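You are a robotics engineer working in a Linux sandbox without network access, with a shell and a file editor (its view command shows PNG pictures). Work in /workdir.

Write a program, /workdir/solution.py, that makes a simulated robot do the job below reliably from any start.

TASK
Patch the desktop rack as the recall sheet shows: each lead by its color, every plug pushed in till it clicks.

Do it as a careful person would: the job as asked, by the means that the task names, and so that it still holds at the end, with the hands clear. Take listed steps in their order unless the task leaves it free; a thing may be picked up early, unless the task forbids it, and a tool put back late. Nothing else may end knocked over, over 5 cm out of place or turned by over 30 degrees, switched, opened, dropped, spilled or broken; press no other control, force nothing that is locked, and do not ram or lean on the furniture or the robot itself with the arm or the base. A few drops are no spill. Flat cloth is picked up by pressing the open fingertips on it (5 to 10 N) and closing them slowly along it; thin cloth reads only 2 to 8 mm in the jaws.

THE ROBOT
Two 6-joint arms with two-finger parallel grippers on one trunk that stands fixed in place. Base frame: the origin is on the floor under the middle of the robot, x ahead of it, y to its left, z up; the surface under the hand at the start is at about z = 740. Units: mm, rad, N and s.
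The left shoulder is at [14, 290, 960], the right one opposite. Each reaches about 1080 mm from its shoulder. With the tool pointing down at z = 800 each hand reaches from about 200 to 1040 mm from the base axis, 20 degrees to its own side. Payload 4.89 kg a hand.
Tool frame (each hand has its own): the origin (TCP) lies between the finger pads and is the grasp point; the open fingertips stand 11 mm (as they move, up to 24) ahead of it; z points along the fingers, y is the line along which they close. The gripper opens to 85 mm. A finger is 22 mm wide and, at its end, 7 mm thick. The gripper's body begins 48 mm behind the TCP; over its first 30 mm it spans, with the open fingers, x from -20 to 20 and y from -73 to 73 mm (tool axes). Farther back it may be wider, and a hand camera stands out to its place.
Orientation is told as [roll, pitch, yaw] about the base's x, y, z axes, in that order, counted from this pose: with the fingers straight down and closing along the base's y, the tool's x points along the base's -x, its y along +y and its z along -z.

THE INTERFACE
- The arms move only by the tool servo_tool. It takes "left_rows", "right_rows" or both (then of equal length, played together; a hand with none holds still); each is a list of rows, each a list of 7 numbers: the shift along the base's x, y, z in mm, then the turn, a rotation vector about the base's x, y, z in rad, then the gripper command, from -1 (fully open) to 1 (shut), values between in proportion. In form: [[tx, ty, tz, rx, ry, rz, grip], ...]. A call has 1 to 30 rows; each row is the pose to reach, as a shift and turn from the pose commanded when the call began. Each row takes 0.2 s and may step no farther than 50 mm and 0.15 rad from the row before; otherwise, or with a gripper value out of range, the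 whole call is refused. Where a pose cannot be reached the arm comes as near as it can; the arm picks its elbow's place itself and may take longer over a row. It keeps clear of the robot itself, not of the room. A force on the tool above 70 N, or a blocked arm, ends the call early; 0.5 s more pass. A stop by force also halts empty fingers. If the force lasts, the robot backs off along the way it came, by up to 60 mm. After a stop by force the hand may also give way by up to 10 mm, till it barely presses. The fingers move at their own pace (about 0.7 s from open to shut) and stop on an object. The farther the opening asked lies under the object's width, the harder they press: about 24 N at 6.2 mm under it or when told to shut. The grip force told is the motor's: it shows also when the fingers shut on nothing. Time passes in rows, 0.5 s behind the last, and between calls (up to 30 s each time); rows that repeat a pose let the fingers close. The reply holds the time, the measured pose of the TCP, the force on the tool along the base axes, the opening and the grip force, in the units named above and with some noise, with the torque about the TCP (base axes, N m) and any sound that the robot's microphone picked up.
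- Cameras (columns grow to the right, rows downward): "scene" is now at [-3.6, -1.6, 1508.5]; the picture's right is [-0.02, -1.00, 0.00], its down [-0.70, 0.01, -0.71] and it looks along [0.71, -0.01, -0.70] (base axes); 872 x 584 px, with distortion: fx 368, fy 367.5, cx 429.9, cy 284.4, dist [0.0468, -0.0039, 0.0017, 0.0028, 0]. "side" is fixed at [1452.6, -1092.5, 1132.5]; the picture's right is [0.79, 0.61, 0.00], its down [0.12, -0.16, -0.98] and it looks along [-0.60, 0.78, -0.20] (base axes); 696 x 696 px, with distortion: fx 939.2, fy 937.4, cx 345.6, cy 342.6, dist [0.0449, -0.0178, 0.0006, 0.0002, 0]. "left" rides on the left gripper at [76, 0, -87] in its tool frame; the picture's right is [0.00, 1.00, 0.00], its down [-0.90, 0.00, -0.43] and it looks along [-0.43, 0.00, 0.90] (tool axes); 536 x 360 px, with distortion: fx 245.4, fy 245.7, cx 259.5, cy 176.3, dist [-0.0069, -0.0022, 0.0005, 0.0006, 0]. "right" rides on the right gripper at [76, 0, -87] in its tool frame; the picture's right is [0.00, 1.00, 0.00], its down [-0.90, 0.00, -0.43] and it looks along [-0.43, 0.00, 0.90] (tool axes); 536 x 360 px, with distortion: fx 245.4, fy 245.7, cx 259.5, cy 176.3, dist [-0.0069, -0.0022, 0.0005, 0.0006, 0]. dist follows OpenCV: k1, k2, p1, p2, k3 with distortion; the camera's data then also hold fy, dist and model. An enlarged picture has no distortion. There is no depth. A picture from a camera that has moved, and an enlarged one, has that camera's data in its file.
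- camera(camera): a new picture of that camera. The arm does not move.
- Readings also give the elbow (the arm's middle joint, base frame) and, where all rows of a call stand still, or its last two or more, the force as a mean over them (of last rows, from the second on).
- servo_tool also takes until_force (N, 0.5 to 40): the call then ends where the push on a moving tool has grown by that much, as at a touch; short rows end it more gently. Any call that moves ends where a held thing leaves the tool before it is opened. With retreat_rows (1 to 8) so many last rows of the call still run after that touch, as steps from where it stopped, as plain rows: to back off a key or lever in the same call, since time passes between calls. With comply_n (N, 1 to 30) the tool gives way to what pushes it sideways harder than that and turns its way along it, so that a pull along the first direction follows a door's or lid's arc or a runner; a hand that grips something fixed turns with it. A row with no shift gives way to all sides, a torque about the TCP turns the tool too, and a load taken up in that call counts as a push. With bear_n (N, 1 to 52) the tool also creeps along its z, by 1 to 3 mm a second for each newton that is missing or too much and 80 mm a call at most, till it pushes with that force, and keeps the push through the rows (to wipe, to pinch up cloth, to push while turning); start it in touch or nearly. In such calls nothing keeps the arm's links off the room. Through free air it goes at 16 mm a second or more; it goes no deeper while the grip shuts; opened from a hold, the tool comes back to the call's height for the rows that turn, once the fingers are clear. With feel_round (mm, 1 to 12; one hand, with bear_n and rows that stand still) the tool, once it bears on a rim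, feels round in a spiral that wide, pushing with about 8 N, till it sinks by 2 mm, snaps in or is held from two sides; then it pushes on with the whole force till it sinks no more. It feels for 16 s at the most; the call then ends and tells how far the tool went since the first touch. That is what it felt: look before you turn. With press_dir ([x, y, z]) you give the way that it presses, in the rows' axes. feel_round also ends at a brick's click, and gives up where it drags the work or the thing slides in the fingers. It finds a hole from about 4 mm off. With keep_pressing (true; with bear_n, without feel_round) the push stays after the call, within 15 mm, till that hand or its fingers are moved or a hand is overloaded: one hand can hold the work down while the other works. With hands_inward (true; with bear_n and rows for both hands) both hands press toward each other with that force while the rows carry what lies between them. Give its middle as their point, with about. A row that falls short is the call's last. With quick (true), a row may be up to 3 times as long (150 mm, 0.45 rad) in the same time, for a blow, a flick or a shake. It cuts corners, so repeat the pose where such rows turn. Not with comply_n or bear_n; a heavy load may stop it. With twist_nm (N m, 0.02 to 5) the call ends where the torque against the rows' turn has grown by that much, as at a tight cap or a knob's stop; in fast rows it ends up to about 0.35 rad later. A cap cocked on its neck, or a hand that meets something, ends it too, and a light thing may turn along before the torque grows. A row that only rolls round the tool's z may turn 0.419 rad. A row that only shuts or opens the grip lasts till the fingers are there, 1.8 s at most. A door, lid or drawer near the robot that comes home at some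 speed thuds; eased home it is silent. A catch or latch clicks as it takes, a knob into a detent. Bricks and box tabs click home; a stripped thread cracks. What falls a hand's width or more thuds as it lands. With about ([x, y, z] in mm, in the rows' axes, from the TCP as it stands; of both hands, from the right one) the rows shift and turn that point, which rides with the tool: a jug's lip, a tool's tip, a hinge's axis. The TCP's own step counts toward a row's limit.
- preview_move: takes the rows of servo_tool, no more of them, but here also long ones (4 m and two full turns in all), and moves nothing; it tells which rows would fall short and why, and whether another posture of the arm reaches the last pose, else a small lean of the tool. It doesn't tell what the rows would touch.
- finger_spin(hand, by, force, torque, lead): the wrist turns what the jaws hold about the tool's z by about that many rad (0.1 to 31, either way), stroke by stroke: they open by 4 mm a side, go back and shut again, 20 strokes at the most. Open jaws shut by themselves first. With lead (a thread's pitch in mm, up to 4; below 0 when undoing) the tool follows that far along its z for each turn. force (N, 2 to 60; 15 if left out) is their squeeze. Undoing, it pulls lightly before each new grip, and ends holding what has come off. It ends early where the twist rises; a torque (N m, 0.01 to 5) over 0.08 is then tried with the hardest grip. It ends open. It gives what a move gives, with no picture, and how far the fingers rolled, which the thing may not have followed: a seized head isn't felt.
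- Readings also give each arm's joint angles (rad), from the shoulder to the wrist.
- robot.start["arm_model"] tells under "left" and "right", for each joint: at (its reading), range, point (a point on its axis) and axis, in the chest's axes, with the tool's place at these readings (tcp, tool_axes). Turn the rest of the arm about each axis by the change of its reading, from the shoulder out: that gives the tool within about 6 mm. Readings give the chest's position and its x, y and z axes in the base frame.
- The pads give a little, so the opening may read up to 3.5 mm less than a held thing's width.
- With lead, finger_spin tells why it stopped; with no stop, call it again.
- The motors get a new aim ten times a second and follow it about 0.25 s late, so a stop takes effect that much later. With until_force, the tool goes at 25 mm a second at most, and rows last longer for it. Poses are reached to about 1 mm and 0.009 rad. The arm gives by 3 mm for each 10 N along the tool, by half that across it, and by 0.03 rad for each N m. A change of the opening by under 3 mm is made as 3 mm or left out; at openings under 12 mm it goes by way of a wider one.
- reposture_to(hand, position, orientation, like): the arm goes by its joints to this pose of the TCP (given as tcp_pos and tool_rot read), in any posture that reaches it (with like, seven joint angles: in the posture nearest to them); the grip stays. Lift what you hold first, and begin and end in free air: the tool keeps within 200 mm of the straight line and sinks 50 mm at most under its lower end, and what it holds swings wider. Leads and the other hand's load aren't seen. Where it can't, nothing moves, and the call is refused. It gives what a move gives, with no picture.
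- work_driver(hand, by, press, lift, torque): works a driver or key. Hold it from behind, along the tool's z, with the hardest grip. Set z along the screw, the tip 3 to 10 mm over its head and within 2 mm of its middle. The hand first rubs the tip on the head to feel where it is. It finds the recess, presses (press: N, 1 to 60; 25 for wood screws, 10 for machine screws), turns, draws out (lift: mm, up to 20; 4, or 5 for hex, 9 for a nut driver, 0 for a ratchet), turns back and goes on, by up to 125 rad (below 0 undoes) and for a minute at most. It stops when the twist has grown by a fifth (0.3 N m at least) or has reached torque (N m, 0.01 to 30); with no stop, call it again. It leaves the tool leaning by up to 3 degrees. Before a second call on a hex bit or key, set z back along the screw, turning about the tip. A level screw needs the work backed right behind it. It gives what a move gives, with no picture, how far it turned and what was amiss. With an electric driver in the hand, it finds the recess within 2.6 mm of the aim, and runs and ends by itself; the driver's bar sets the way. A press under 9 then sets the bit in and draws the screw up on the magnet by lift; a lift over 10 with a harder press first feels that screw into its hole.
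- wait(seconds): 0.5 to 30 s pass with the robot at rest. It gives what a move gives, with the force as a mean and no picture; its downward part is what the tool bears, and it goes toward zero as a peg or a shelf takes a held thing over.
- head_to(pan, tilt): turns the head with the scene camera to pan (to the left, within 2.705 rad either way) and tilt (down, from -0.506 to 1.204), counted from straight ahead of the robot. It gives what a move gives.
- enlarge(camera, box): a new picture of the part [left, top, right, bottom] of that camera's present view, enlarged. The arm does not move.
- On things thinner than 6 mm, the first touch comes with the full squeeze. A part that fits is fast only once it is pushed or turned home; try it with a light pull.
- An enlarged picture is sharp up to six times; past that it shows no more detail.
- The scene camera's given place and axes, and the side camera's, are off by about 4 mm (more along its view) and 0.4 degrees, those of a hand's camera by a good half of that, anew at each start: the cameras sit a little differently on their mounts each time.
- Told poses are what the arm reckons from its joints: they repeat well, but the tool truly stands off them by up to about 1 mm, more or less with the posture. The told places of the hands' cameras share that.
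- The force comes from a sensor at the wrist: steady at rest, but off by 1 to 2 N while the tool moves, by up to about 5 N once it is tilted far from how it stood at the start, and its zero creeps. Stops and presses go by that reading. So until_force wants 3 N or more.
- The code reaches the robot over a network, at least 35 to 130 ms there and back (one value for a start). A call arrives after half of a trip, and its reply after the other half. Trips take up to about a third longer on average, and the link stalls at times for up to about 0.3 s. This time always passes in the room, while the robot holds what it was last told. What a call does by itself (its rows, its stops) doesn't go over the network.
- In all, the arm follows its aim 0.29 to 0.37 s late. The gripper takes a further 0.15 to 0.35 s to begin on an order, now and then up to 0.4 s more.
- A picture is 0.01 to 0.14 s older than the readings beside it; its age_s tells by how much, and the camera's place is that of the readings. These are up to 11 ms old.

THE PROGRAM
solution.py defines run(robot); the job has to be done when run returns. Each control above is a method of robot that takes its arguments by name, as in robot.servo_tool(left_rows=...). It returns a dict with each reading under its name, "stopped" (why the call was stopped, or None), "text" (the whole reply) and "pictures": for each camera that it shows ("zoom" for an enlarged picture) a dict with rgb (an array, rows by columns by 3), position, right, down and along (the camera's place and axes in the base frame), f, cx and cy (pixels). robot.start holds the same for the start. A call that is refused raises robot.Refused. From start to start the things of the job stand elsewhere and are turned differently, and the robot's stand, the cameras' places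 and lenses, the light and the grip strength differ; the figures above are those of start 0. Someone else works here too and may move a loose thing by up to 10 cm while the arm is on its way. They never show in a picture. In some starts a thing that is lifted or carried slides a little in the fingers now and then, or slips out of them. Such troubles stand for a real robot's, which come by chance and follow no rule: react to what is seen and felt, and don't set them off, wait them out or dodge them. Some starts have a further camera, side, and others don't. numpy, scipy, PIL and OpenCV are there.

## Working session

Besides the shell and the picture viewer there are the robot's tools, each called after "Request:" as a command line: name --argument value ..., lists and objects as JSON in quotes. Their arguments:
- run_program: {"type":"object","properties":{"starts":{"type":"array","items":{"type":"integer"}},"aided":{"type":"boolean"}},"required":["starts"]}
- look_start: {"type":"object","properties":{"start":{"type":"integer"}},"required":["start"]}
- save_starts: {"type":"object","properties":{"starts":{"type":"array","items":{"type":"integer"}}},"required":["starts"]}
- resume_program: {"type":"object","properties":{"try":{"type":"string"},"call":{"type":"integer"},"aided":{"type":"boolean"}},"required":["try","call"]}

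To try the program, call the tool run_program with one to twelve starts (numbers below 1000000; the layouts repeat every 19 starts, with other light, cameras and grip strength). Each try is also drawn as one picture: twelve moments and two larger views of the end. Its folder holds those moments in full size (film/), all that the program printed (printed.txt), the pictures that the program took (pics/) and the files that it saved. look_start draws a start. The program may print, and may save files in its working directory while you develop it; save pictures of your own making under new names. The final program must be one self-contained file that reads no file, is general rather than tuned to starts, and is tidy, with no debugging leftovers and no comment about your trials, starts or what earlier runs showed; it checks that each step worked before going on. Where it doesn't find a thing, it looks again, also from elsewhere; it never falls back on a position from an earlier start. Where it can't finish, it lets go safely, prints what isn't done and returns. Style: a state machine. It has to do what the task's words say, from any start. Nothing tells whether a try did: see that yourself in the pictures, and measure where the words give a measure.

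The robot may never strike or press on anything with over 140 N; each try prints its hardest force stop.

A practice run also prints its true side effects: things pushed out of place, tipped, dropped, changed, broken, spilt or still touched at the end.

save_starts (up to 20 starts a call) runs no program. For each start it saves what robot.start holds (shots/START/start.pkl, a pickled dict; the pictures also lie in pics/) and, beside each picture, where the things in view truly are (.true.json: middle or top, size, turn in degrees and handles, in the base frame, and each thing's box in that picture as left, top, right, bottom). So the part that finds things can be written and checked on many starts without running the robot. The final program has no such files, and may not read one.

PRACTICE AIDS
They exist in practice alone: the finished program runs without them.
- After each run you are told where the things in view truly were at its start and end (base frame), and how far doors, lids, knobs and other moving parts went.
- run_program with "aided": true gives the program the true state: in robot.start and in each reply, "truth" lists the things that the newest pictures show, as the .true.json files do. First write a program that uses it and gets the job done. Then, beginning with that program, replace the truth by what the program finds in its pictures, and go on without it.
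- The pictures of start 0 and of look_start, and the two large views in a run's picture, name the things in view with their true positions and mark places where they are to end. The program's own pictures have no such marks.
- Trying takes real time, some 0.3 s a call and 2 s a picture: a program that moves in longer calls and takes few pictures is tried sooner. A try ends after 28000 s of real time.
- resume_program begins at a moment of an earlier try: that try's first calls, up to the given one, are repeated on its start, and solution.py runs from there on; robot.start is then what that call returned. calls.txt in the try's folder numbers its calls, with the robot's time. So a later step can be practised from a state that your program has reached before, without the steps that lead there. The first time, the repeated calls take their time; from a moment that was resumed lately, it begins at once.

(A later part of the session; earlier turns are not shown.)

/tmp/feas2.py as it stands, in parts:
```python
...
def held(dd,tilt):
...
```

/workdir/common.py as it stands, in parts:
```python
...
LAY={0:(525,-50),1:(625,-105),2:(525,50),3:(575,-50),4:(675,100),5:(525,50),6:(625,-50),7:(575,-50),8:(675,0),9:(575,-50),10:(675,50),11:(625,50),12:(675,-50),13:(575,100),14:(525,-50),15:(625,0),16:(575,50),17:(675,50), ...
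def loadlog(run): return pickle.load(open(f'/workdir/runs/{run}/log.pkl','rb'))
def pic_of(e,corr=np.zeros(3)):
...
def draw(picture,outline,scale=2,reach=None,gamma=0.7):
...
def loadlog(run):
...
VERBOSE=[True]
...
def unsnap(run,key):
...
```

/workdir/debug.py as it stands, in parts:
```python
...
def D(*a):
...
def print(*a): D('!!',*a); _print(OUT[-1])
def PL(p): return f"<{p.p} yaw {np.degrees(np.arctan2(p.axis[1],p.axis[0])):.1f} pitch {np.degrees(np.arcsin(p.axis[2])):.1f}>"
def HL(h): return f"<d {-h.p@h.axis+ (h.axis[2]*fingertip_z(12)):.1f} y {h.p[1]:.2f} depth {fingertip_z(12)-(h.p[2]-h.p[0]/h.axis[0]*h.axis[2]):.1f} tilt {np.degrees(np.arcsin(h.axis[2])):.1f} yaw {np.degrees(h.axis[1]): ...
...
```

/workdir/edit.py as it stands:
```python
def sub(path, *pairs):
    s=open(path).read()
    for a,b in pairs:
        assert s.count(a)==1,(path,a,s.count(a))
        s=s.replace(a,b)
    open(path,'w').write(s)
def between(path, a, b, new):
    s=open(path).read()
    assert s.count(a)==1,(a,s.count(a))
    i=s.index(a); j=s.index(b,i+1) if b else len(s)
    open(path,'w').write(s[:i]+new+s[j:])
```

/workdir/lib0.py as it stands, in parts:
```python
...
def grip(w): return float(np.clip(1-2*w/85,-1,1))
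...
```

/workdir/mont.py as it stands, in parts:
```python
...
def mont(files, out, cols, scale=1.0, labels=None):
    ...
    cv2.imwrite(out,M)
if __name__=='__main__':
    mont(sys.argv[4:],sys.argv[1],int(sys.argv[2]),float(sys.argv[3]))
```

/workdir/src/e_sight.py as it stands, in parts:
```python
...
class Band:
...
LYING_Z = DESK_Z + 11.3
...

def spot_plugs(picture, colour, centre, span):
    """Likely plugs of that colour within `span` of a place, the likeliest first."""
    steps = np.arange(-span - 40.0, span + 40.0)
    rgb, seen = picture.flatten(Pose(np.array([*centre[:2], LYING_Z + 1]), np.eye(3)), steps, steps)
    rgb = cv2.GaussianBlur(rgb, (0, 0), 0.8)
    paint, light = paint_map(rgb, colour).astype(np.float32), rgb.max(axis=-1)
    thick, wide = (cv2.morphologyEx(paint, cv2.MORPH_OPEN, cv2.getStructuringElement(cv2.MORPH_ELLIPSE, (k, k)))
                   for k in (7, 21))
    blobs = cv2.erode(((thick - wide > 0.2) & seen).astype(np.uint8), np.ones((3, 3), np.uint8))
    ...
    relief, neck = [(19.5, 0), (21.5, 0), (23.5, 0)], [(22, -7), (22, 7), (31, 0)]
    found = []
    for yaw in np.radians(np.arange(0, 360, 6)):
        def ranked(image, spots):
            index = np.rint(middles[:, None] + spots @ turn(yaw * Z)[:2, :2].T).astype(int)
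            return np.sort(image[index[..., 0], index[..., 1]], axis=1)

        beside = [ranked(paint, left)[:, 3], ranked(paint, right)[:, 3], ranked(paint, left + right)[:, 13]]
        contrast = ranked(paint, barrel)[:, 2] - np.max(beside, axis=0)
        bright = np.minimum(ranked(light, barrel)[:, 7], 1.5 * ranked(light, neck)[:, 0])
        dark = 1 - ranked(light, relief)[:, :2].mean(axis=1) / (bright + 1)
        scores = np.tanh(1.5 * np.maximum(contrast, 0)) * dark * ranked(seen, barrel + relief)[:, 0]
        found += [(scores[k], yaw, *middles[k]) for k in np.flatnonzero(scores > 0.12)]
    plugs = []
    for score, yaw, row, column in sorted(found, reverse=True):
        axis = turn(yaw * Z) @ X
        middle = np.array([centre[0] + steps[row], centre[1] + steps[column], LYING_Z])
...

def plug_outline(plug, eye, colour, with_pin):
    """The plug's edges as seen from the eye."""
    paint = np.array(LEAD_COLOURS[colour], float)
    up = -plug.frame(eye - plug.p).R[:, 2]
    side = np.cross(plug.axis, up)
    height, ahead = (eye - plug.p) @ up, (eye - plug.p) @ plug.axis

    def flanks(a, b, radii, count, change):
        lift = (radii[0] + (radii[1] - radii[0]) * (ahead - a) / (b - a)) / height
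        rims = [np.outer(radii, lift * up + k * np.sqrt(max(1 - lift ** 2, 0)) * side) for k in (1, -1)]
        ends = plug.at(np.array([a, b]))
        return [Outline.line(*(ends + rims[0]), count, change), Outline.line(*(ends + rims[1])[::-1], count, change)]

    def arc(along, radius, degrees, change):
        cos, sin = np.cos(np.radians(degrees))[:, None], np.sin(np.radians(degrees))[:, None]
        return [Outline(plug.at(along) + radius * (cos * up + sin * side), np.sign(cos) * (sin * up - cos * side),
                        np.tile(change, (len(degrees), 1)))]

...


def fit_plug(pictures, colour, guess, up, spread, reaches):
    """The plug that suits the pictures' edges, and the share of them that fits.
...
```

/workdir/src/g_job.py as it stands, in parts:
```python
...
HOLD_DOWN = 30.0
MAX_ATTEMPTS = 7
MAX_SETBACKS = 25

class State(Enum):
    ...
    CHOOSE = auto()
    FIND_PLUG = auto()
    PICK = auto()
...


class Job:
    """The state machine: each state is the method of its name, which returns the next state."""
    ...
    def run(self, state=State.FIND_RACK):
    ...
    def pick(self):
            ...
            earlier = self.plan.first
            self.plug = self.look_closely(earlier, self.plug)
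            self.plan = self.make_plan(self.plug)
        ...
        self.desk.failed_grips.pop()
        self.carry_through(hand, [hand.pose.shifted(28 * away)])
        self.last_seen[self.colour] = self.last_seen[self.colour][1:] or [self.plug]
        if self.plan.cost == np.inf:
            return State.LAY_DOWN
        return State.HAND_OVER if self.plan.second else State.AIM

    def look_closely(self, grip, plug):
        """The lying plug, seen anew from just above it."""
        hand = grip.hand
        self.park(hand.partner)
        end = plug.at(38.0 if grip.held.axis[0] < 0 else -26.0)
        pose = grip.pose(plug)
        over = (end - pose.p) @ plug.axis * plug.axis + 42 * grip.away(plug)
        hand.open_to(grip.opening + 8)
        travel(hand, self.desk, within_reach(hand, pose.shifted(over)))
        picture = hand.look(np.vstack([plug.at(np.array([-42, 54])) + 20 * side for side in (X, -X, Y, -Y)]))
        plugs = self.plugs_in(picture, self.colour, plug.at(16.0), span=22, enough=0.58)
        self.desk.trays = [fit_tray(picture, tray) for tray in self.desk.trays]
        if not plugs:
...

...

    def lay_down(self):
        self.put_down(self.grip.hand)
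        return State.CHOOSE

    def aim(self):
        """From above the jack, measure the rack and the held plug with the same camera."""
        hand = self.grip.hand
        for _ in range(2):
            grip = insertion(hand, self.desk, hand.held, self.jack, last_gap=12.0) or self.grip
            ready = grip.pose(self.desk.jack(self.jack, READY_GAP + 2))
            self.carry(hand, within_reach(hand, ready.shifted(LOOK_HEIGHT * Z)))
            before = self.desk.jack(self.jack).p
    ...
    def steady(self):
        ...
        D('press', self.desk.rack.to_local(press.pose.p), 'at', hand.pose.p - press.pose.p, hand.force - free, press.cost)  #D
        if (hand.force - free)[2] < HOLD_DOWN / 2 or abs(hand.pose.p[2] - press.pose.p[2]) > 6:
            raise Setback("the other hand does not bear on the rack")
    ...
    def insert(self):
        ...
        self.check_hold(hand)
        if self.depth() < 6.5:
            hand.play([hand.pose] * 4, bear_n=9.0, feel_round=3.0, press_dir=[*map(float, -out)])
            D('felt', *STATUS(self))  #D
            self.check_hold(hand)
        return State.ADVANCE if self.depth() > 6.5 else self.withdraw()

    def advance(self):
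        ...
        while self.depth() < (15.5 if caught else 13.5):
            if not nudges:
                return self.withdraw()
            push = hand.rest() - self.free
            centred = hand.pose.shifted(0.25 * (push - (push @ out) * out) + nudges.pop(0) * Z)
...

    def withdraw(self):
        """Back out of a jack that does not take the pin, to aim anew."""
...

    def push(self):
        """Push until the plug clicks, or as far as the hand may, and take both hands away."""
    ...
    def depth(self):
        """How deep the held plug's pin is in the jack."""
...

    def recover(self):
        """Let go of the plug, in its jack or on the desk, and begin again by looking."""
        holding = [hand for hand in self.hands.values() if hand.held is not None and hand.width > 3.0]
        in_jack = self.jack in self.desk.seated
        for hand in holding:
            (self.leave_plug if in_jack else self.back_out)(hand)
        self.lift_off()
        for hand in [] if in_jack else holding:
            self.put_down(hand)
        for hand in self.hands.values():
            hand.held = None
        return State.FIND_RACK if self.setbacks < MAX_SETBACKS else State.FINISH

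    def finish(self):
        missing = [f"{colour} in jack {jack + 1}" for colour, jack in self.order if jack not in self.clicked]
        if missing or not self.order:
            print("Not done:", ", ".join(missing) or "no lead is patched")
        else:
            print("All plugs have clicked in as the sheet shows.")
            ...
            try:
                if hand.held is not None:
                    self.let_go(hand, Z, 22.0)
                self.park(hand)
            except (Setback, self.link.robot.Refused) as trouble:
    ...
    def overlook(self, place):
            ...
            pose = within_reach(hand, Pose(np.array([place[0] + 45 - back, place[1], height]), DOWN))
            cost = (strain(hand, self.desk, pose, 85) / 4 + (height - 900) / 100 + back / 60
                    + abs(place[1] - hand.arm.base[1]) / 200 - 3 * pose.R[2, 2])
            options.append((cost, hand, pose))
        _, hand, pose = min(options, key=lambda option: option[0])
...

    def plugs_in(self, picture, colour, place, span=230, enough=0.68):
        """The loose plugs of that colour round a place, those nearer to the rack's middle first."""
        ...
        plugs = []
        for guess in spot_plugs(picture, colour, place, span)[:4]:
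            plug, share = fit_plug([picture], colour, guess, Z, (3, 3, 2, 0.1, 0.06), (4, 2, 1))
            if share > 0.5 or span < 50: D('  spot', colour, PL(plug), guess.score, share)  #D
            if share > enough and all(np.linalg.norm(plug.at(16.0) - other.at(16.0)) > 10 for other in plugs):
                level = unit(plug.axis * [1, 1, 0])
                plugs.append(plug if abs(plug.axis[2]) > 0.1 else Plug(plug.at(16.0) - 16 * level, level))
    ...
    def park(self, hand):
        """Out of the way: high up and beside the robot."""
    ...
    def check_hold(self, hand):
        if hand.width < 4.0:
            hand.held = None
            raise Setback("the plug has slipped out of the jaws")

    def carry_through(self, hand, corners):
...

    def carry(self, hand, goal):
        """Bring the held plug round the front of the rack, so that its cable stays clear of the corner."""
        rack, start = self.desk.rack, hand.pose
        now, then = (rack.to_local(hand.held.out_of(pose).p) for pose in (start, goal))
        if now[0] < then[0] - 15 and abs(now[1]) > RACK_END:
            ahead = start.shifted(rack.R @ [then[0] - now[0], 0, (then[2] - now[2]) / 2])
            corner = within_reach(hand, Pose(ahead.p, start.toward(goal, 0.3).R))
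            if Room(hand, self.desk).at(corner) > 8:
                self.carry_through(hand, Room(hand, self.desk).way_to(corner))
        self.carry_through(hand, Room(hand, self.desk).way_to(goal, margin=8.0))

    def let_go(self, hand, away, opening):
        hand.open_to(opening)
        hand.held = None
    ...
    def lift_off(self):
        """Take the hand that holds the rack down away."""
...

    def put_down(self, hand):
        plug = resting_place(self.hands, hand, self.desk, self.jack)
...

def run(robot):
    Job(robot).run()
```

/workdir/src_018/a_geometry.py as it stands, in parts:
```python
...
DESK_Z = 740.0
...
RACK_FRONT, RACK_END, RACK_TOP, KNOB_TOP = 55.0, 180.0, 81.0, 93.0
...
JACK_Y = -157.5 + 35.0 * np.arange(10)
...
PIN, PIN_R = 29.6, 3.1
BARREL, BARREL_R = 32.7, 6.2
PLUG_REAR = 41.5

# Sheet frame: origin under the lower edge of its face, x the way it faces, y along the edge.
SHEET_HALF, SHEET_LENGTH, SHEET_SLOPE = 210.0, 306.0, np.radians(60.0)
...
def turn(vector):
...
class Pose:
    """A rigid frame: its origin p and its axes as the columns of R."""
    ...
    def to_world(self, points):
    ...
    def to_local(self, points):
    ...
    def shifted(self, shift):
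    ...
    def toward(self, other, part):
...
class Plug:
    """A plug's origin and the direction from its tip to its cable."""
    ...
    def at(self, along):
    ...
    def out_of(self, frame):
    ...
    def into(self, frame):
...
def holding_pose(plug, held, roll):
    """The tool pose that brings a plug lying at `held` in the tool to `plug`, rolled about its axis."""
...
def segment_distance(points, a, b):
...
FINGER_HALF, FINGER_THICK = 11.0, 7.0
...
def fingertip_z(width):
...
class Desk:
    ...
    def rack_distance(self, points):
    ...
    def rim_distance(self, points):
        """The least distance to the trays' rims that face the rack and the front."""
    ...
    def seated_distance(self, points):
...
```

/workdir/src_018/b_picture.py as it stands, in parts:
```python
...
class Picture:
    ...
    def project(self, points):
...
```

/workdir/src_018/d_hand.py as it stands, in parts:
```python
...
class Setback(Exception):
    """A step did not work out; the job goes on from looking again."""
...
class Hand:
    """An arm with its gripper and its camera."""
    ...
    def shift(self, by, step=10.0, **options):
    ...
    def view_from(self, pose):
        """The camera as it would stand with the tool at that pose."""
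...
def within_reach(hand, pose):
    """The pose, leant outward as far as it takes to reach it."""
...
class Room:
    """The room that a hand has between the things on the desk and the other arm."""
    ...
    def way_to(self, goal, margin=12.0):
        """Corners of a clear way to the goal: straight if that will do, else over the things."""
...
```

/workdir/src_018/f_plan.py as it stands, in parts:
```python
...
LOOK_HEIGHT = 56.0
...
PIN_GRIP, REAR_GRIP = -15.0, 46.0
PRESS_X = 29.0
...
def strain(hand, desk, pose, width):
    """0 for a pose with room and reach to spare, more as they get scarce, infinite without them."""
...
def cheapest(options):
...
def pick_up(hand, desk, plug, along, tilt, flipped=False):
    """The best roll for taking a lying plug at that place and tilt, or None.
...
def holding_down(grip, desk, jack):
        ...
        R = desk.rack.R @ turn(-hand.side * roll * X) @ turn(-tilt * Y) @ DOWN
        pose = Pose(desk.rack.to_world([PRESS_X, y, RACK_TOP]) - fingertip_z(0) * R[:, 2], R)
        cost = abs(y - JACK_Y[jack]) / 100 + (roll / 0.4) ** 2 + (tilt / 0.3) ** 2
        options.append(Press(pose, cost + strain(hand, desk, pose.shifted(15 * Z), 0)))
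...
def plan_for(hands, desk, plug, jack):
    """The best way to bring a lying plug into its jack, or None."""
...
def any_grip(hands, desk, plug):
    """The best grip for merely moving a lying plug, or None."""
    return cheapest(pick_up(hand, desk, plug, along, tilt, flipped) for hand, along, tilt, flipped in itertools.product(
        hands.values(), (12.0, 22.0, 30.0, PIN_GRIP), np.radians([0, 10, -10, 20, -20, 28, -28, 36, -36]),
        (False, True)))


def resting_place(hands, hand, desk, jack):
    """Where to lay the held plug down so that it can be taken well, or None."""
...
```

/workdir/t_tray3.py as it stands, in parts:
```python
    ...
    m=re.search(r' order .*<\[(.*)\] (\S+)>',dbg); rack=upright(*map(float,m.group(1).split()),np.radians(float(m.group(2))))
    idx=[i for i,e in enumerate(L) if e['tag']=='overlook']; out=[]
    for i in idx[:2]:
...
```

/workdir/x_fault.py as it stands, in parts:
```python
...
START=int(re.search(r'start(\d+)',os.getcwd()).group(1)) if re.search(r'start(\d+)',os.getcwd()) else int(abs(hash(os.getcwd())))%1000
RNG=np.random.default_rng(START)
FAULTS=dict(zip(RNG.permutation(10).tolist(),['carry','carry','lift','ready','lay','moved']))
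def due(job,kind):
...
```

```bash
cd /workdir && cp -r src src_019 && python3 - <<'EOF'
from edit import *
# press: lowest corner of the fingertips
sub('src/f_plan.py',("""        pose = Pose(desk.rack.to_world([PRESS_X, y, RACK_TOP]) - fingertip_z(0) * R[:, 2], R)
""","""        corner = FINGER_THICK * np.sin(roll) + FINGER_HALF * np.sin(tilt)
        pose = Pose(desk.rack.to_world([PRESS_X, y, RACK_TOP + corner]) - fingertip_z(0) * R[:, 2], R)
"""),
("""    return cheapest(pick_up(hand, desk, plug, along, tilt, flipped) for hand, along, tilt, flipped in itertools.product(
        hands.values(), (12.0, 22.0, 30.0, PIN_GRIP), np.radians([0, 10, -10, 20, -20, 28, -28, 36, -36]),
        (False, True)))
""","""    tilts = np.radians([0, 10, -10, 20, -20, 28, -28, 36, -36])
    choices = itertools.product(hands.values(), (12.0, 22.0, 30.0, PIN_GRIP, REAR_GRIP), tilts, (False, True))
    return cheapest(pick_up(hand, desk, plug, along, tilt, flipped) for hand, along, tilt, flipped in choices)
"""))
between('src/f_plan.py','def resting_place',None,'''def resting_place(hands, hand, desk, jack, colour):
    """Where to lay the held plug down so that it stays and can be taken well, or None.

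    Beside the rack is best, pointing the way that the stiff cable turns it."""
    here = desk.rack.to_local(hand.held.out_of(hand.pose).p)
    anchors = [JACK_Y[other] for other, paint in desk.seated.items() if paint == colour]
    anchor = (anchors or [here[1]])[0]
    options = []
    for x, y, part in itertools.product((30, 70, 110, 135), np.arange(-340.0, 341.0, 20), (1.0, 0.5, 0.0)):
        yaw = part * np.arctan2((anchor - y) / 2, 230 - x)
        plug = Plug(desk.rack.to_world([x, y, LYING_Z - DESK_Z]), turn(yaw * Z) @ desk.rack.R[:, 0])
        spine = plug.at(np.arange(-PIN, PLUG_REAR, 10.0))
        if (abs(y - anchor) < CABLE_REACH or not anchors) and desk.rack_distance(spine).min() > 15:
            crowding = (max(0, 1 - desk.rim_distance(spine) / 22) + max(0, 1 - desk.seated_distance(spine) / 70)
                        + 0.5 * (abs(y) < RACK_END))
            cost = abs(y - here[1]) / 100 + 1 - part + 8 * crowding
            options.append((cost + strain(hand, desk, holding_pose(plug, hand.held, 0.0), 22), plug))
    for cost, plug in sorted(options, key=lambda option: option[0])[:12]:
        if cost < np.inf and plan_for(hands, desk, plug, jack):
            return plug
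    return None
''')
sub('src/a_geometry.py',("PLUG_REAR = 41.5\n","PLUG_REAR = 41.5\nCABLE_REACH = 230.0\n"))
sub('src/e_sight.py',("contrast = ranked(paint, barrel)[:, 2] - np.max(beside, axis=0)","contrast = ranked(paint, barrel)[:, [2, 5]].mean(axis=1) - np.max(beside, axis=0)"))

g='src/g_job.py'
sub(g,("""        self.carry_through(hand, [hand.pose.shifted(28 * away)])
        self.last_seen[self.colour] = self.last_seen[self.colour][1:] or [self.plug]
        if self.plan.cost == np.inf:
            return State.LAY_DOWN
        return State.HAND_OVER if self.plan.second else State.AIM
""","""        self.last_seen[self.colour] = self.last_seen[self.colour][1:] or [self.plug]
        if self.lies_under_others(self.plug):
            self.carry_through(hand, [within_reach(hand, hand.pose.shifted(5 * away + back * self.plug.axis))
                                      for back in (0, 35)])
        self.carry_through(hand, [hand.pose.shifted(28 * away)])
        return self.with_plug()

    def lies_under_others(self, plug):
        spine = plug.at(np.array([-PIN, 0.0, BARREL]))
        return abs(self.desk.rack.to_local(plug.p)[1]) < RACK_END - 20 and self.desk.seated_distance(spine) < 50

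    def with_plug(self):
        \"\"\"What comes next for the plug in the hand.\"\"\"
        if self.plan.cost == np.inf or self.misses > MAX_MISSES:
            return State.LAY_DOWN
        return State.HAND_OVER if self.plan.second and self.grip.hand is self.plan.first.hand else State.AIM
"""),
("MAX_ATTEMPTS = 7\n","MAX_MISSES = 2\nMAX_ATTEMPTS = 7\n"),
("ready.shifted(LOOK_HEIGHT * Z)","ready.shifted((LOOK_HEIGHT + 10 * self.misses) * Z)"),
("abs(hand.pose.p[2] - press.pose.p[2]) > 6","abs(hand.pose.p[2] - press.pose.p[2]) > 7"),
("""        return State.ADVANCE if self.depth() > 6.5 else self.withdraw()
""","""        if self.depth() < 6.5:
            raise Setback(f"the pin has not found jack {self.jack + 1}")
        return State.ADVANCE
"""),
("""            if not nudges:
                return self.withdraw()
""","""            if not nudges:
                raise Setback(f"the pin is caught in the mouth of jack {self.jack + 1}")
"""),
("""        if hand.width < 4.0:
            hand.held = None
""","""        if hand.width < 3.0:
            self.last_seen[self.colour], hand.held = [hand.held.out_of(hand.pose)], None
"""),
("""            cost = (strain(hand, self.desk, pose, 85) / 4 + (height - 900) / 100 + back / 60
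                    + abs(place[1] - hand.arm.base[1]) / 200 - 3 * pose.R[2, 2])
""","""            row = hand.view_from(pose).project([*place[:2], DESK_Z])[1]
            cost = (strain(hand, self.desk, pose, 85) / 4 + (height - 900) / 100 + back / 60 + max(0, 55 - row) / 15
                    + abs(place[1] - hand.arm.base[1]) / 200 - 3 * pose.R[2, 2])
"""))
between(g,'    def withdraw','    def push','')
between(g,'    def recover','    def finish','''    def recover(self):
        """Come clear of the rack. A plug that is still in the hand is tried again; else look anew."""
        self.misses += 1
        for hand in self.hands.values():
            if hand.width < 3.0:
                hand.held = None
            elif hand.held is not None:
                (self.leave_plug if self.jack in self.desk.seated else self.back_out)(hand)
        self.lift_off()
        hand = self.grip and self.grip.hand
        if hand and hand.held is not None:
            if self.misses <= MAX_MISSES + 1 and self.setbacks < MAX_SETBACKS:
                self.park(hand.partner)
                return self.with_plug()
            self.set_down(hand)
        return State.FIND_RACK if self.setbacks < MAX_SETBACKS else State.FINISH

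''')
between(g,'    def lay_down','    def aim','''    def lay_down(self):
        """Lay the plug where it can be taken better."""
        hand = self.grip.hand
        plug = resting_place(self.hands, hand, self.desk, self.jack, self.colour)
        D('put down', plug and PL(plug))  #D
        if plug is not None:
            self.carry(hand, within_reach(hand, holding_pose(plug, hand.held, 0.0).shifted(20 * Z)))
        self.set_down(hand)
        return State.FIND_RACK if self.misses else State.CHOOSE

''')
between(g,'    def put_down','def run(robot)','''    def set_down(self, hand):
        """Lower the held plug until it rests, and let go."""
        hand.shift((DESK_Z + 3 - hand.held.out_of(hand.pose).p[2]) * Z, step=2.0, until_force=4.0)
        self.last_seen[self.colour] = [hand.held.out_of(hand.pose)]
        self.let_go(hand, Z, 22.0)


''')
between(g,'    def carry(self','    def let_go','''    def carry(self, hand, goal):
        """Bring the held plug round the front of the rack, so that its cable stays clear of the corner."""
        rack = self.desk.rack
        ends = [(rack.to_local(hand.held.out_of(pose).p), pose) for pose in (hand.pose, goal)]
        (beside, rear), (before, front) = sorted(ends, key=lambda end: -abs(end[0][1]))
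        if beside[0] < before[0] - 15 and abs(beside[1]) > RACK_END:
            ahead = rear.shifted(rack.R @ [before[0] - beside[0], 0, (before[2] - beside[2]) / 2])
            corner = within_reach(hand, Pose(ahead.p, rear.toward(front, 0.3).R))
            if Room(hand, self.desk).at(corner) > 8:
                self.carry_through(hand, Room(hand, self.desk).way_to(corner))
        self.carry_through(hand, Room(hand, self.desk).way_to(goal, margin=8.0))

''')
sub(g,("""                if hand.held is not None:
                    self.let_go(hand, Z, 22.0)
""","""                if hand.held is not None:
                    self.set_down(hand)
"""))
EOF
python3 build.py x_test.py; cat t_spot.py | head -30
```

```text
1830 lines
from common import *
np.set_printoptions(suppress=True,linewidth=150)
CE=pickle.load(open('view/camerr.pkl','rb'))
box=np.array(list(itertools.product((-56,56),(-181,181),(0,83))),float)
for run in RUNS+['010_start4']:
    L=loadlog(run); t=[t for e in L for t in e['truth'] if t['name']=='desktop rack'][0]; rack=upright(*t['centre'][:2],740,np.radians(t['yaw']-90))
    for n,e in enumerate(L):
        if 'p' not in e: continue
        p=pic_of(e,CE.get((run,e['hand']),np.zeros(3))[:3])
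        if 0:
            f,sc=SHEET_BAND.find(p,rack.p[0]+np.arange(-200,-30,6.),rack.p[1]+np.arange(-60,60,6.))
            s,share=SHEET_BAND.fit(p,f,(12,6,3,1.5)); print(run,e['tag'],round(sc,2),s.p.round(1),round(share,2),read_wiring(p,s))
        if e['tag'] in('tray','tray2'):
            p.cover(rack.to_world(box)); out=[]
            t0=time.time()
            for col in (['white'] if e['hand']=='left' else ['white','green']):
                ts=[t for t in e['truth'] if t['name']==col+' plug']; got=set()
                for pl in spot_plugs(p,col,e['p'],220)[:3]:
                    pl2,sh=fit_plug([p],col,pl,Z,[3,3,2,.1,.05],(4,2.5))
                    d=[np.linalg.norm(pl.at(6.)[:2]-t['centre'][:2]) for t in ts]
                    if d and min(d)<14:
                        k=int(np.argmin(d)); got.add(k); dy=(np.degrees(np.arctan2(pl.axis[1],pl.axis[0]))-ts[k]['yaw']+90+180)%360-180
                        out.append(f"{col[0]} {pl.score:.2f}/{sh:.2f}")
                    else: out.append(f"FALSE-{col} {pl.score:.2f}/{sh:.2f}@{pl.p[:2].round()}")
                out+=[f"MISS-{col}{t['centre']}" for k,t in enumerate(ts) if k not in got and np.abs(np.array(t['centre'][:2])-e['p'][:2]).max()<220]
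            print(run,n,e['tag'],round(time.time()-t0,1),' '.join(out))
```

```bash
cd /workdir && nproc && cat > t_spot2.py <<'EOF'
from common import *
import sys,time,inspect
from multiprocessing import Pool
VERBOSE[0]=False
new_spot=spot_plugs
old_src=open('src_019/e_sight.py').read(); ns=dict(globals()); exec(old_src[old_src.index('def spot_plugs'):old_src.index('def plug_outline')],ns); old_spot=ns['spot_plugs']
def one(run):
    global spot_plugs
    L=loadlog(run); S=pickle.load(open(f'runs/{run}/log.pkl','rb'))['snaps']; out=[]; n=0
    for i,e in enumerate(L):
        if e['tag'] not in('overlook','look_closely'): continue
        keys=[k for k in S if k[0]<e['call']]; key=keys[-1]
        if key[1] not in('FIND_PLUG','PICK'): continue
        job,_=unsnap(run,key); res=[]
        for spot_plugs in (old_spot,new_spot):
            pic=pic_of(e,job.hands[e['hand']].camera_error)
            res.append(job.plugs_in(pic,job.colour,job.plug.at(16.0),22,0.58) if e['tag']=='look_closely' else job.plugs_in(pic,job.colour,e['p']-[45,0,0]))
        n+=1
        same=len(res[0])==len(res[1]) and all(np.linalg.norm(a.p-b.p)<2 for a,b in zip(*res))
        if not same: out.append(f"{run} {i} {e['tag']} {job.colour} old {[PL(p) for p in res[0]]} new {[PL(p) for p in res[1]]}")
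    return '\n'.join(out+[f'{run} {n} pictures'])
if __name__=='__main__':
    for r in Pool(4).imap(one,sys.argv[1:]): print(r,flush=True)
EOF
time OMP_NUM_THREADS=1 python3 t_spot2.py $(ls runs | grep ^018) 019_start45 019_start55 2>&1 | cut -c1-220
```

```text
2
018_start20 20 pictures
018_start24 20 pictures
018_start25 20 pictures
018_start26 20 pictures
018_start27 20 pictures
018_start28 20 pictures
018_start29 20 pictures
018_start30 20 pictures
018_start32 20 pictures
018_start33 20 pictures
018_start37 20 pictures
018_start41 20 pictures
019_start45 112 pictures
019_start55 153 pictures
real	5m42.411s
user	9m19.075s
sys	0m19.914s
```

```bash
cd /workdir && cat > t_spot3.py <<'EOF'
from common import *
VERBOSE[0]=False
ims=[]
for run,i in (('019_start45',51),('019_start45',63),('019_start55',136),('019_start43',55),('019_start43',48),('019_start45',114),('019_start44',56),('019_start42',177)):
    L=loadlog(run); S=pickle.load(open(f'runs/{run}/log.pkl','rb'))['snaps']; e=L[i]
    key=[k for k in S if k[0]<e['call']][-1]; job,_=unsnap(run,key)
    pic=pic_of(e,job.hands[e['hand']].camera_error); job.plugs_in(pic,job.colour,job.plug.at(16.0),22,0.58)
    print(run,i,job.colour,PL(job.plug))
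    for g in spot_plugs(pic,job.colour,job.plug.at(16.0),22):
        p,s=fit_plug([pic],job.colour,g,Z,(3,3,2,.1,.06),(4,2,1)); print('   spot',PL(g),round(g.score,2),PL(p),round(s,2))
    p,s=fit_plug([pic],job.colour,job.plug,Z,(5,5,2,.15,.06),(8,4,2,1)); print('   direct',PL(p),round(s,2))
    pic.rgb[pic.covered>0]*=0.5
    ims.append(draw(pic,plug_outline(p,pic.camera.p,job.colour,True),1))
mont([cv2.resize(i,(536,360)) for i in ims],'view/m.png',3,1.0)
EOF
python3 t_spot3.py
```

```text
019_start45 51 blue <[875.3 -23.2 750.3] yaw 48.6 pitch 0.0>
   spot <[883.9  -7.1 751.3] yaw 60.0 pitch 0.0> 0.3 <[884.4  -9.3 752. ] yaw 60.1 pitch 0.7> 0.68
   direct <[876.2 -18.4 748.9] yaw 49.7 pitch -8.2> 0.56
019_start45 63 blue <[879.8 -17.8 748.9] yaw 59.7 pitch 7.0>
   spot <[890.9 -11.3 751.3] yaw 72.0 pitch 0.0> 0.3 <[883.3 -11.5 752.8] yaw 60.9 pitch -4.7> 0.83
   direct <[879.4 -19.1 751. ] yaw 61.5 pitch 16.1> 0.86
019_start55 136 green <[962.3 170.8 750.7] yaw -43.8 pitch 0.0>
   direct <[961.  172.9 753.4] yaw -47.3 pitch 14.2> 0.82
019_start43 55 yellow <[811.3  60.3 751.2] yaw -50.7 pitch -0.0>
   direct <[811.4  60.  747.9] yaw -51.7 pitch 4.2> 0.91
019_start43 48 yellow <[933.  -76.7 749.9] yaw 141.2 pitch 0.0>
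   spot <[ 903.5 -103.9  751.3] yaw 108.0 pitch 0.0> 0.21 <[ 903.8 -102.4  751.6] yaw 109.7 pitch -1.1> 0.19
   direct <[935.4 -76.  749.2] yaw 138.7 pitch -6.5> 0.31
019_start45 114 green <[881.6  71.2 748.1] yaw -57.6 pitch 0.0>
   spot <[885.7  70.3 751.3] yaw -66.0 pitch 0.0> 0.21 <[882.7  68.5 746.9] yaw -59.9 pitch -3.1> 0.7
   direct <[880.   72.9 747.2] yaw -60.0 pitch 9.3> 0.78
019_start44 56 yellow <[ 941.9 -106.6  746.1] yaw 131.3 pitch -0.0>
   spot <[ 942.7 -113.5  751.3] yaw 126.0 pitch 0.0> 0.37 <[ 941. -116.  754.] yaw 122.4 pitch 8.5> 0.43
   spot <[901.9 -61.6 751.3] yaw -54.0 pitch 0.0> 0.22 <[902.2 -59.5 751. ] yaw -51.6 pitch -3.0> 0.41
   spot <[ 952.7 -127.5  751.3] yaw 126.0 pitch 0.0> 0.15 <[ 950.6 -129.6  751.8] yaw 124.5 pitch -0.9> 0.35
   direct <[ 937.6 -107.8  745.3] yaw 124.3 pitch -0.0> 0.38
019_start42 177 green <[1004.7  345.7  749.6] yaw -91.4 pitch 0.0>
   spot <[998.7 333.6 751.3] yaw -84.0 pitch 0.0> 0.54 <[998.7 334.6 750.2] yaw -83.2 pitch -4.3> 0.59
   direct <[997.5 341.7 752.7] yaw -83.4 pitch 4.0> 0.48
```

View /workdir/view/m.png

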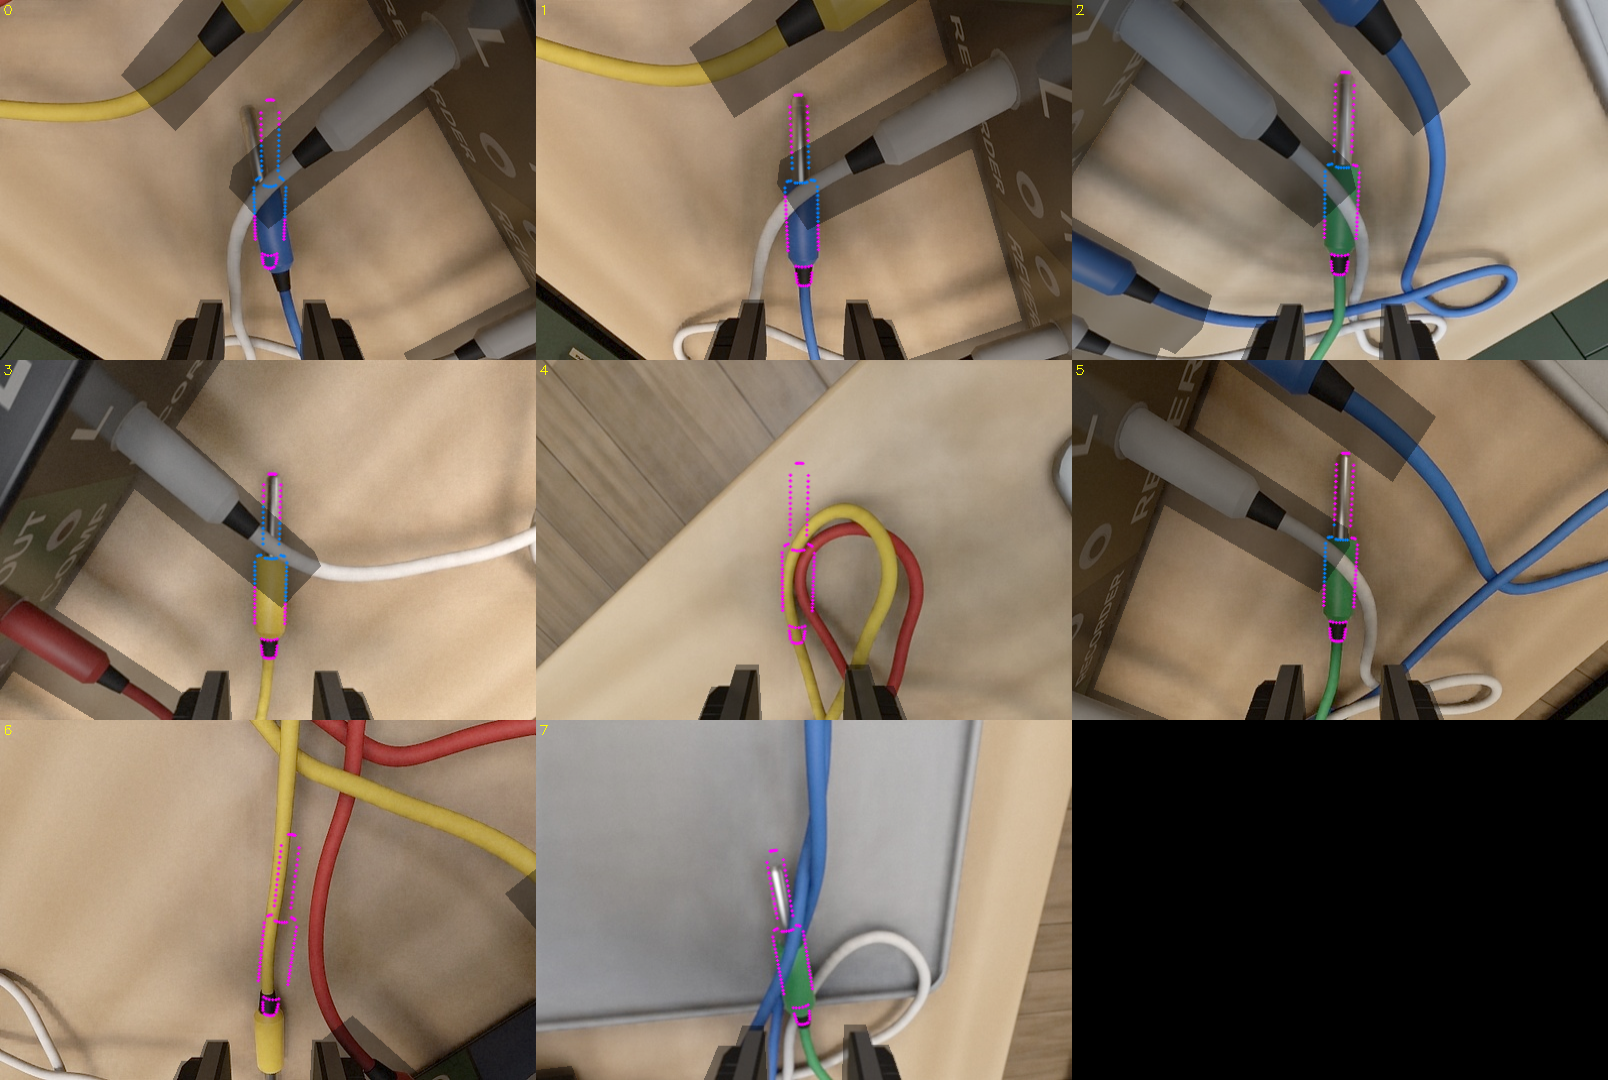

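```bash
cd /workdir && python3 - <<'EOF'
from edit import *
sub('src/e_sight.py',("contrast = ranked(paint, barrel)[:, [2, 5]].mean(axis=1) - np.max(beside, axis=0)","contrast = ranked(paint, barrel)[:, 2] - np.max(beside, axis=0)"))
g='src/g_job.py'
sub(g,("plugs = self.plugs_in(picture, self.colour, plug.at(16.0), span=22, enough=0.58)","plugs = self.plugs_in(picture, self.colour, plug.at(16.0), span=22, enough=0.58, guesses=[plug])"),
("def plugs_in(self, picture, colour, place, span=230, enough=0.68):","def plugs_in(self, picture, colour, place, span=230, enough=0.68, guesses=()):"),
("for guess in spot_plugs(picture, colour, place, span)[:4]:","for guess in [*spot_plugs(picture, colour, place, span)[:4], *guesses]:"),
("PL(plug), guess.score, share)  #D","PL(plug), getattr(guess, 'score', None), share)  #D"),
("""            if share > enough and all(np.linalg.norm(plug.at(16.0) - other.at(16.0)) > 10 for other in plugs):
""","""            if share > enough and all(np.linalg.norm(plug.at(16.0) - other.at(16.0)) > 14 for other in plugs):
"""))
EOF
cat > t_rest.py <<'EOF'
from common import *
import time
VERBOSE[0]=False
for run in sorted(glob.glob('runs/019*')):
    run=run.split('/')[-1]; S=pickle.load(open(f'runs/{run}/log.pkl','rb'))['snaps']
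    for key in S:
        if key[1]=='LAY_DOWN':
            job,_=unsnap(run,key); h=job.grip.hand; t0=time.time()
            p=resting_place(job.hands,h,job.desk,job.jack,job.colour); R=job.desk.rack
            print(run,key[0],job.colour,job.jack,h.name,'from',R.to_local(h.held.out_of(h.pose).p),'mate',[JACK_Y[j] for j,c in job.desk.seated.items() if c==job.colour],'->',p and PL(p.into(R)),round(time.time()-t0,1))
for run,key in (('019_start48',200),):
    job,_=unsnap(run,key); a=np.radians(50.2); p=Plug(np.array([940.6,49,748.3]),np.array([np.cos(a),np.sin(a),0]))
    g=any_grip(job.hands,job.desk,p); print(g and (g.hand.name,HL(g.held),g.roll,g.cost))
EOF
python3 t_rest.py
```

```text
019_start38 154 white 8 left from [ 89.4 122.6 100. ] mate [] -> <[ 30.  260.   11.3] yaw -19.0 pitch 0.0> 2.0
019_start42 184 white 5 left from [91.2 18.3 99.9] mate [np.float64(122.5)] -> <[ 30.  260.   11.3] yaw -19.0 pitch 0.0> 1.3
019_start42 203 white 5 left from [94.3 16.6 93.9] mate [np.float64(122.5)] -> <[ 30.  260.   11.3] yaw -19.0 pitch 0.0> 1.2
019_start42 219 white 5 left from [112.3  -8.   37.9] mate [np.float64(122.5)] -> <[ 30.  260.   11.3] yaw -19.0 pitch 0.0> 1.0
019_start42 723 green 7 left from [92.7 84.8 97.7] mate [np.float64(-87.5)] -> <[110.   80.   11.3] yaw -34.9 pitch 0.0> 1.3
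019_start42 739 green 7 left from [135.1  74.8  39.3] mate [np.float64(-87.5)] -> <[135.  120.   11.3] yaw -47.5 pitch 0.0> 1.4
019_start43 560 green 2 right from [ 90.7 -86.9  99.7] mate [] -> <[  30.  -260.    11.3] yaw 23.4 pitch 0.0> 2.5
019_start44 239 yellow 1 right from [  91.4 -122.7  100. ] mate [] -> <[  30.  -260.    11.3] yaw 18.9 pitch 0.0> 1.4
019_start44 264 yellow 1 right from [  92.2 -123.3  100.4] mate [] -> <[  30.  -260.    11.3] yaw 18.9 pitch 0.0> 1.5
019_start44 418 yellow 4 right from [107.3 -17.8  34.3] mate [np.float64(-122.5)] -> <[  30.  -260.    11.3] yaw 19.0 pitch 0.0> 1.8
019_start45 580 green 7 right from [93.4 87.8 98.5] mate [np.float64(-87.5)] -> <[  30.  -280.    11.3] yaw 25.7 pitch 0.0> 2.4
019_start45 606 green 7 left from [94.4 87.3 96.7] mate [np.float64(-87.5)] -> <[110.   60.   11.3] yaw -31.6 pitch 0.0> 2.2
019_start46 228 yellow 1 right from [  91.5 -122.5   99.9] mate [] -> <[  30.  -260.    11.3] yaw 19.0 pitch 0.0> 1.3
019_start47 97 red 3 right from [ 91.9 -51.   99.4] mate [np.float64(-157.5)] -> <[  30.  -260.    11.3] yaw 14.4 pitch 0.0> 1.7
019_start48 536 green 2 right from [ 91.9 -88.  101.3] mate [] -> <[  30.  -260.    11.3] yaw 23.3 pitch 0.0> 1.4
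019_start49 365 blue 6 left from [92.7 53.  99.7] mate [np.float64(157.5)] -> <[ 70.  240.   11.3] yaw -14.5 pitch 0.0> 2.4
019_start50 44 red 0 right from [  90.7 -157.9   99.8] mate [] -> <[  30.  -260.    11.3] yaw 14.3 pitch 0.0> 1.1
019_start55 569 green 7 left from [92.5 87.8 98.5] mate [np.float64(-87.5)] -> <[110.  140.   11.3] yaw -43.5 pitch 0.0> 1.2
019_start56 33 red 0 right from [  90.1 -159.3  101.5] mate [] -> <[  30.  -260.    11.3] yaw 14.1 pitch 0.0> 0.9
019_start56 197 white 5 left from [102.7  -2.4  32.9] mate [np.float64(122.5)] -> None 0.1
('left', '<d 46.1 y 0.00 depth -0.5 tilt -10.0 yaw 0.0>', np.float64(-0.3141592653589793), np.float64(6.94358728766089))
```

```bash
cd /workdir && python3 - <<'EOF'
from edit import *
between('src/f_plan.py','def resting_place',None,'''def resting_place(hands, hand, desk, jack, mate, loose):
    """Where to lay the held plug down so that it stays and can be taken well, or None.

    Beside the rack is best, clear of the `loose` plugs and pointing the way that the stiff cable turns it.
    `mate` is the jack that holds the lead's other end, if one does."""
    here = desk.rack.to_local(hand.held.out_of(hand.pose).p)[1]
    anchor = here if mate is None else JACK_Y[mate]
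    options = []
    for x, y, part in itertools.product((30, 70, 110, 135), np.arange(-340.0, 341.0, 20), (1.0, 0.5, 0.0)):
        yaw = part * np.arctan2((anchor - y) / 2, 230 - x)
        plug = Plug(desk.rack.to_world([x, y, LYING_Z - DESK_Z]), turn(yaw * Z) @ desk.rack.R[:, 0])
        spine = plug.at(np.arange(-PIN, PLUG_REAR, 10.0))
        if (mate is None or abs(y - anchor) < CABLE_REACH) and desk.rack_distance(spine).min() > 15:
            shares = [desk.rim_distance(spine) / 22, desk.seated_distance(spine) / 70]
            shares += [segment_distance(spine, other.at(-PIN), other.at(170.0)).min() / 30 for other in loose]
            crowding = sum(max(0.0, 1 - share) for share in shares) + 0.5 * (abs(y) < RACK_END)
            cost = abs(y - here) / 100 + 1 - part + 8 * crowding
            options.append((cost + strain(hand, desk, holding_pose(plug, hand.held, 0.0), 22), plug))
    for cost, plug in sorted(options, key=lambda option: option[0])[:12]:
        if cost < np.inf and plan_for(hands, desk, plug, jack):
            return plug
    return None
''')
g='src/g_job.py'
sub(g,("""        plug = resting_place(self.hands, hand, self.desk, self.jack, self.colour)
""","""        mate = next((jack for jack in self.wiring[self.colour] if jack in self.desk.seated), None)
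        loose = [plug for colour, plugs in self.last_seen.items() for plug in plugs
                 if colour not in self.desk.seated.values()]
        plug = resting_place(self.hands, hand, self.desk, self.jack, mate, loose)
"""))
sub('x_fault.py',("['carry','carry','lift','ready','lay','moved']","['carry','lift','misses','lay','once']"),
("D('cwd'","""_steady=Job.steady
def steady(self):
    s=_steady(self)
    k=len(self.clicked)
    if FAULTS.get(k)=='misses' and (self.misses<MAX_MISSES or due(self,'misses')): raise Setback('injected')
    return s
Job.steady=steady
_advance=Job.advance
def advance(self):
    if due(self,'once'): raise Setback('injected in the mouth')
    return _advance(self)
Job.advance=advance
_mc=Hand.settle
HO=[START%2]
def settle(self,*a,**k):
    _mc(self,*a,**k)
    if sys._getframe(1).f_code.co_name=='hand_over' and HO[0]:
        HO[0]=0; D('!! INJECT hand-over'); raise Setback('injected in the hand-over')
Hand.settle=settle
D('cwd'"""))
EOF
python3 build.py x_fault.py
```

```text
1888 lines
```

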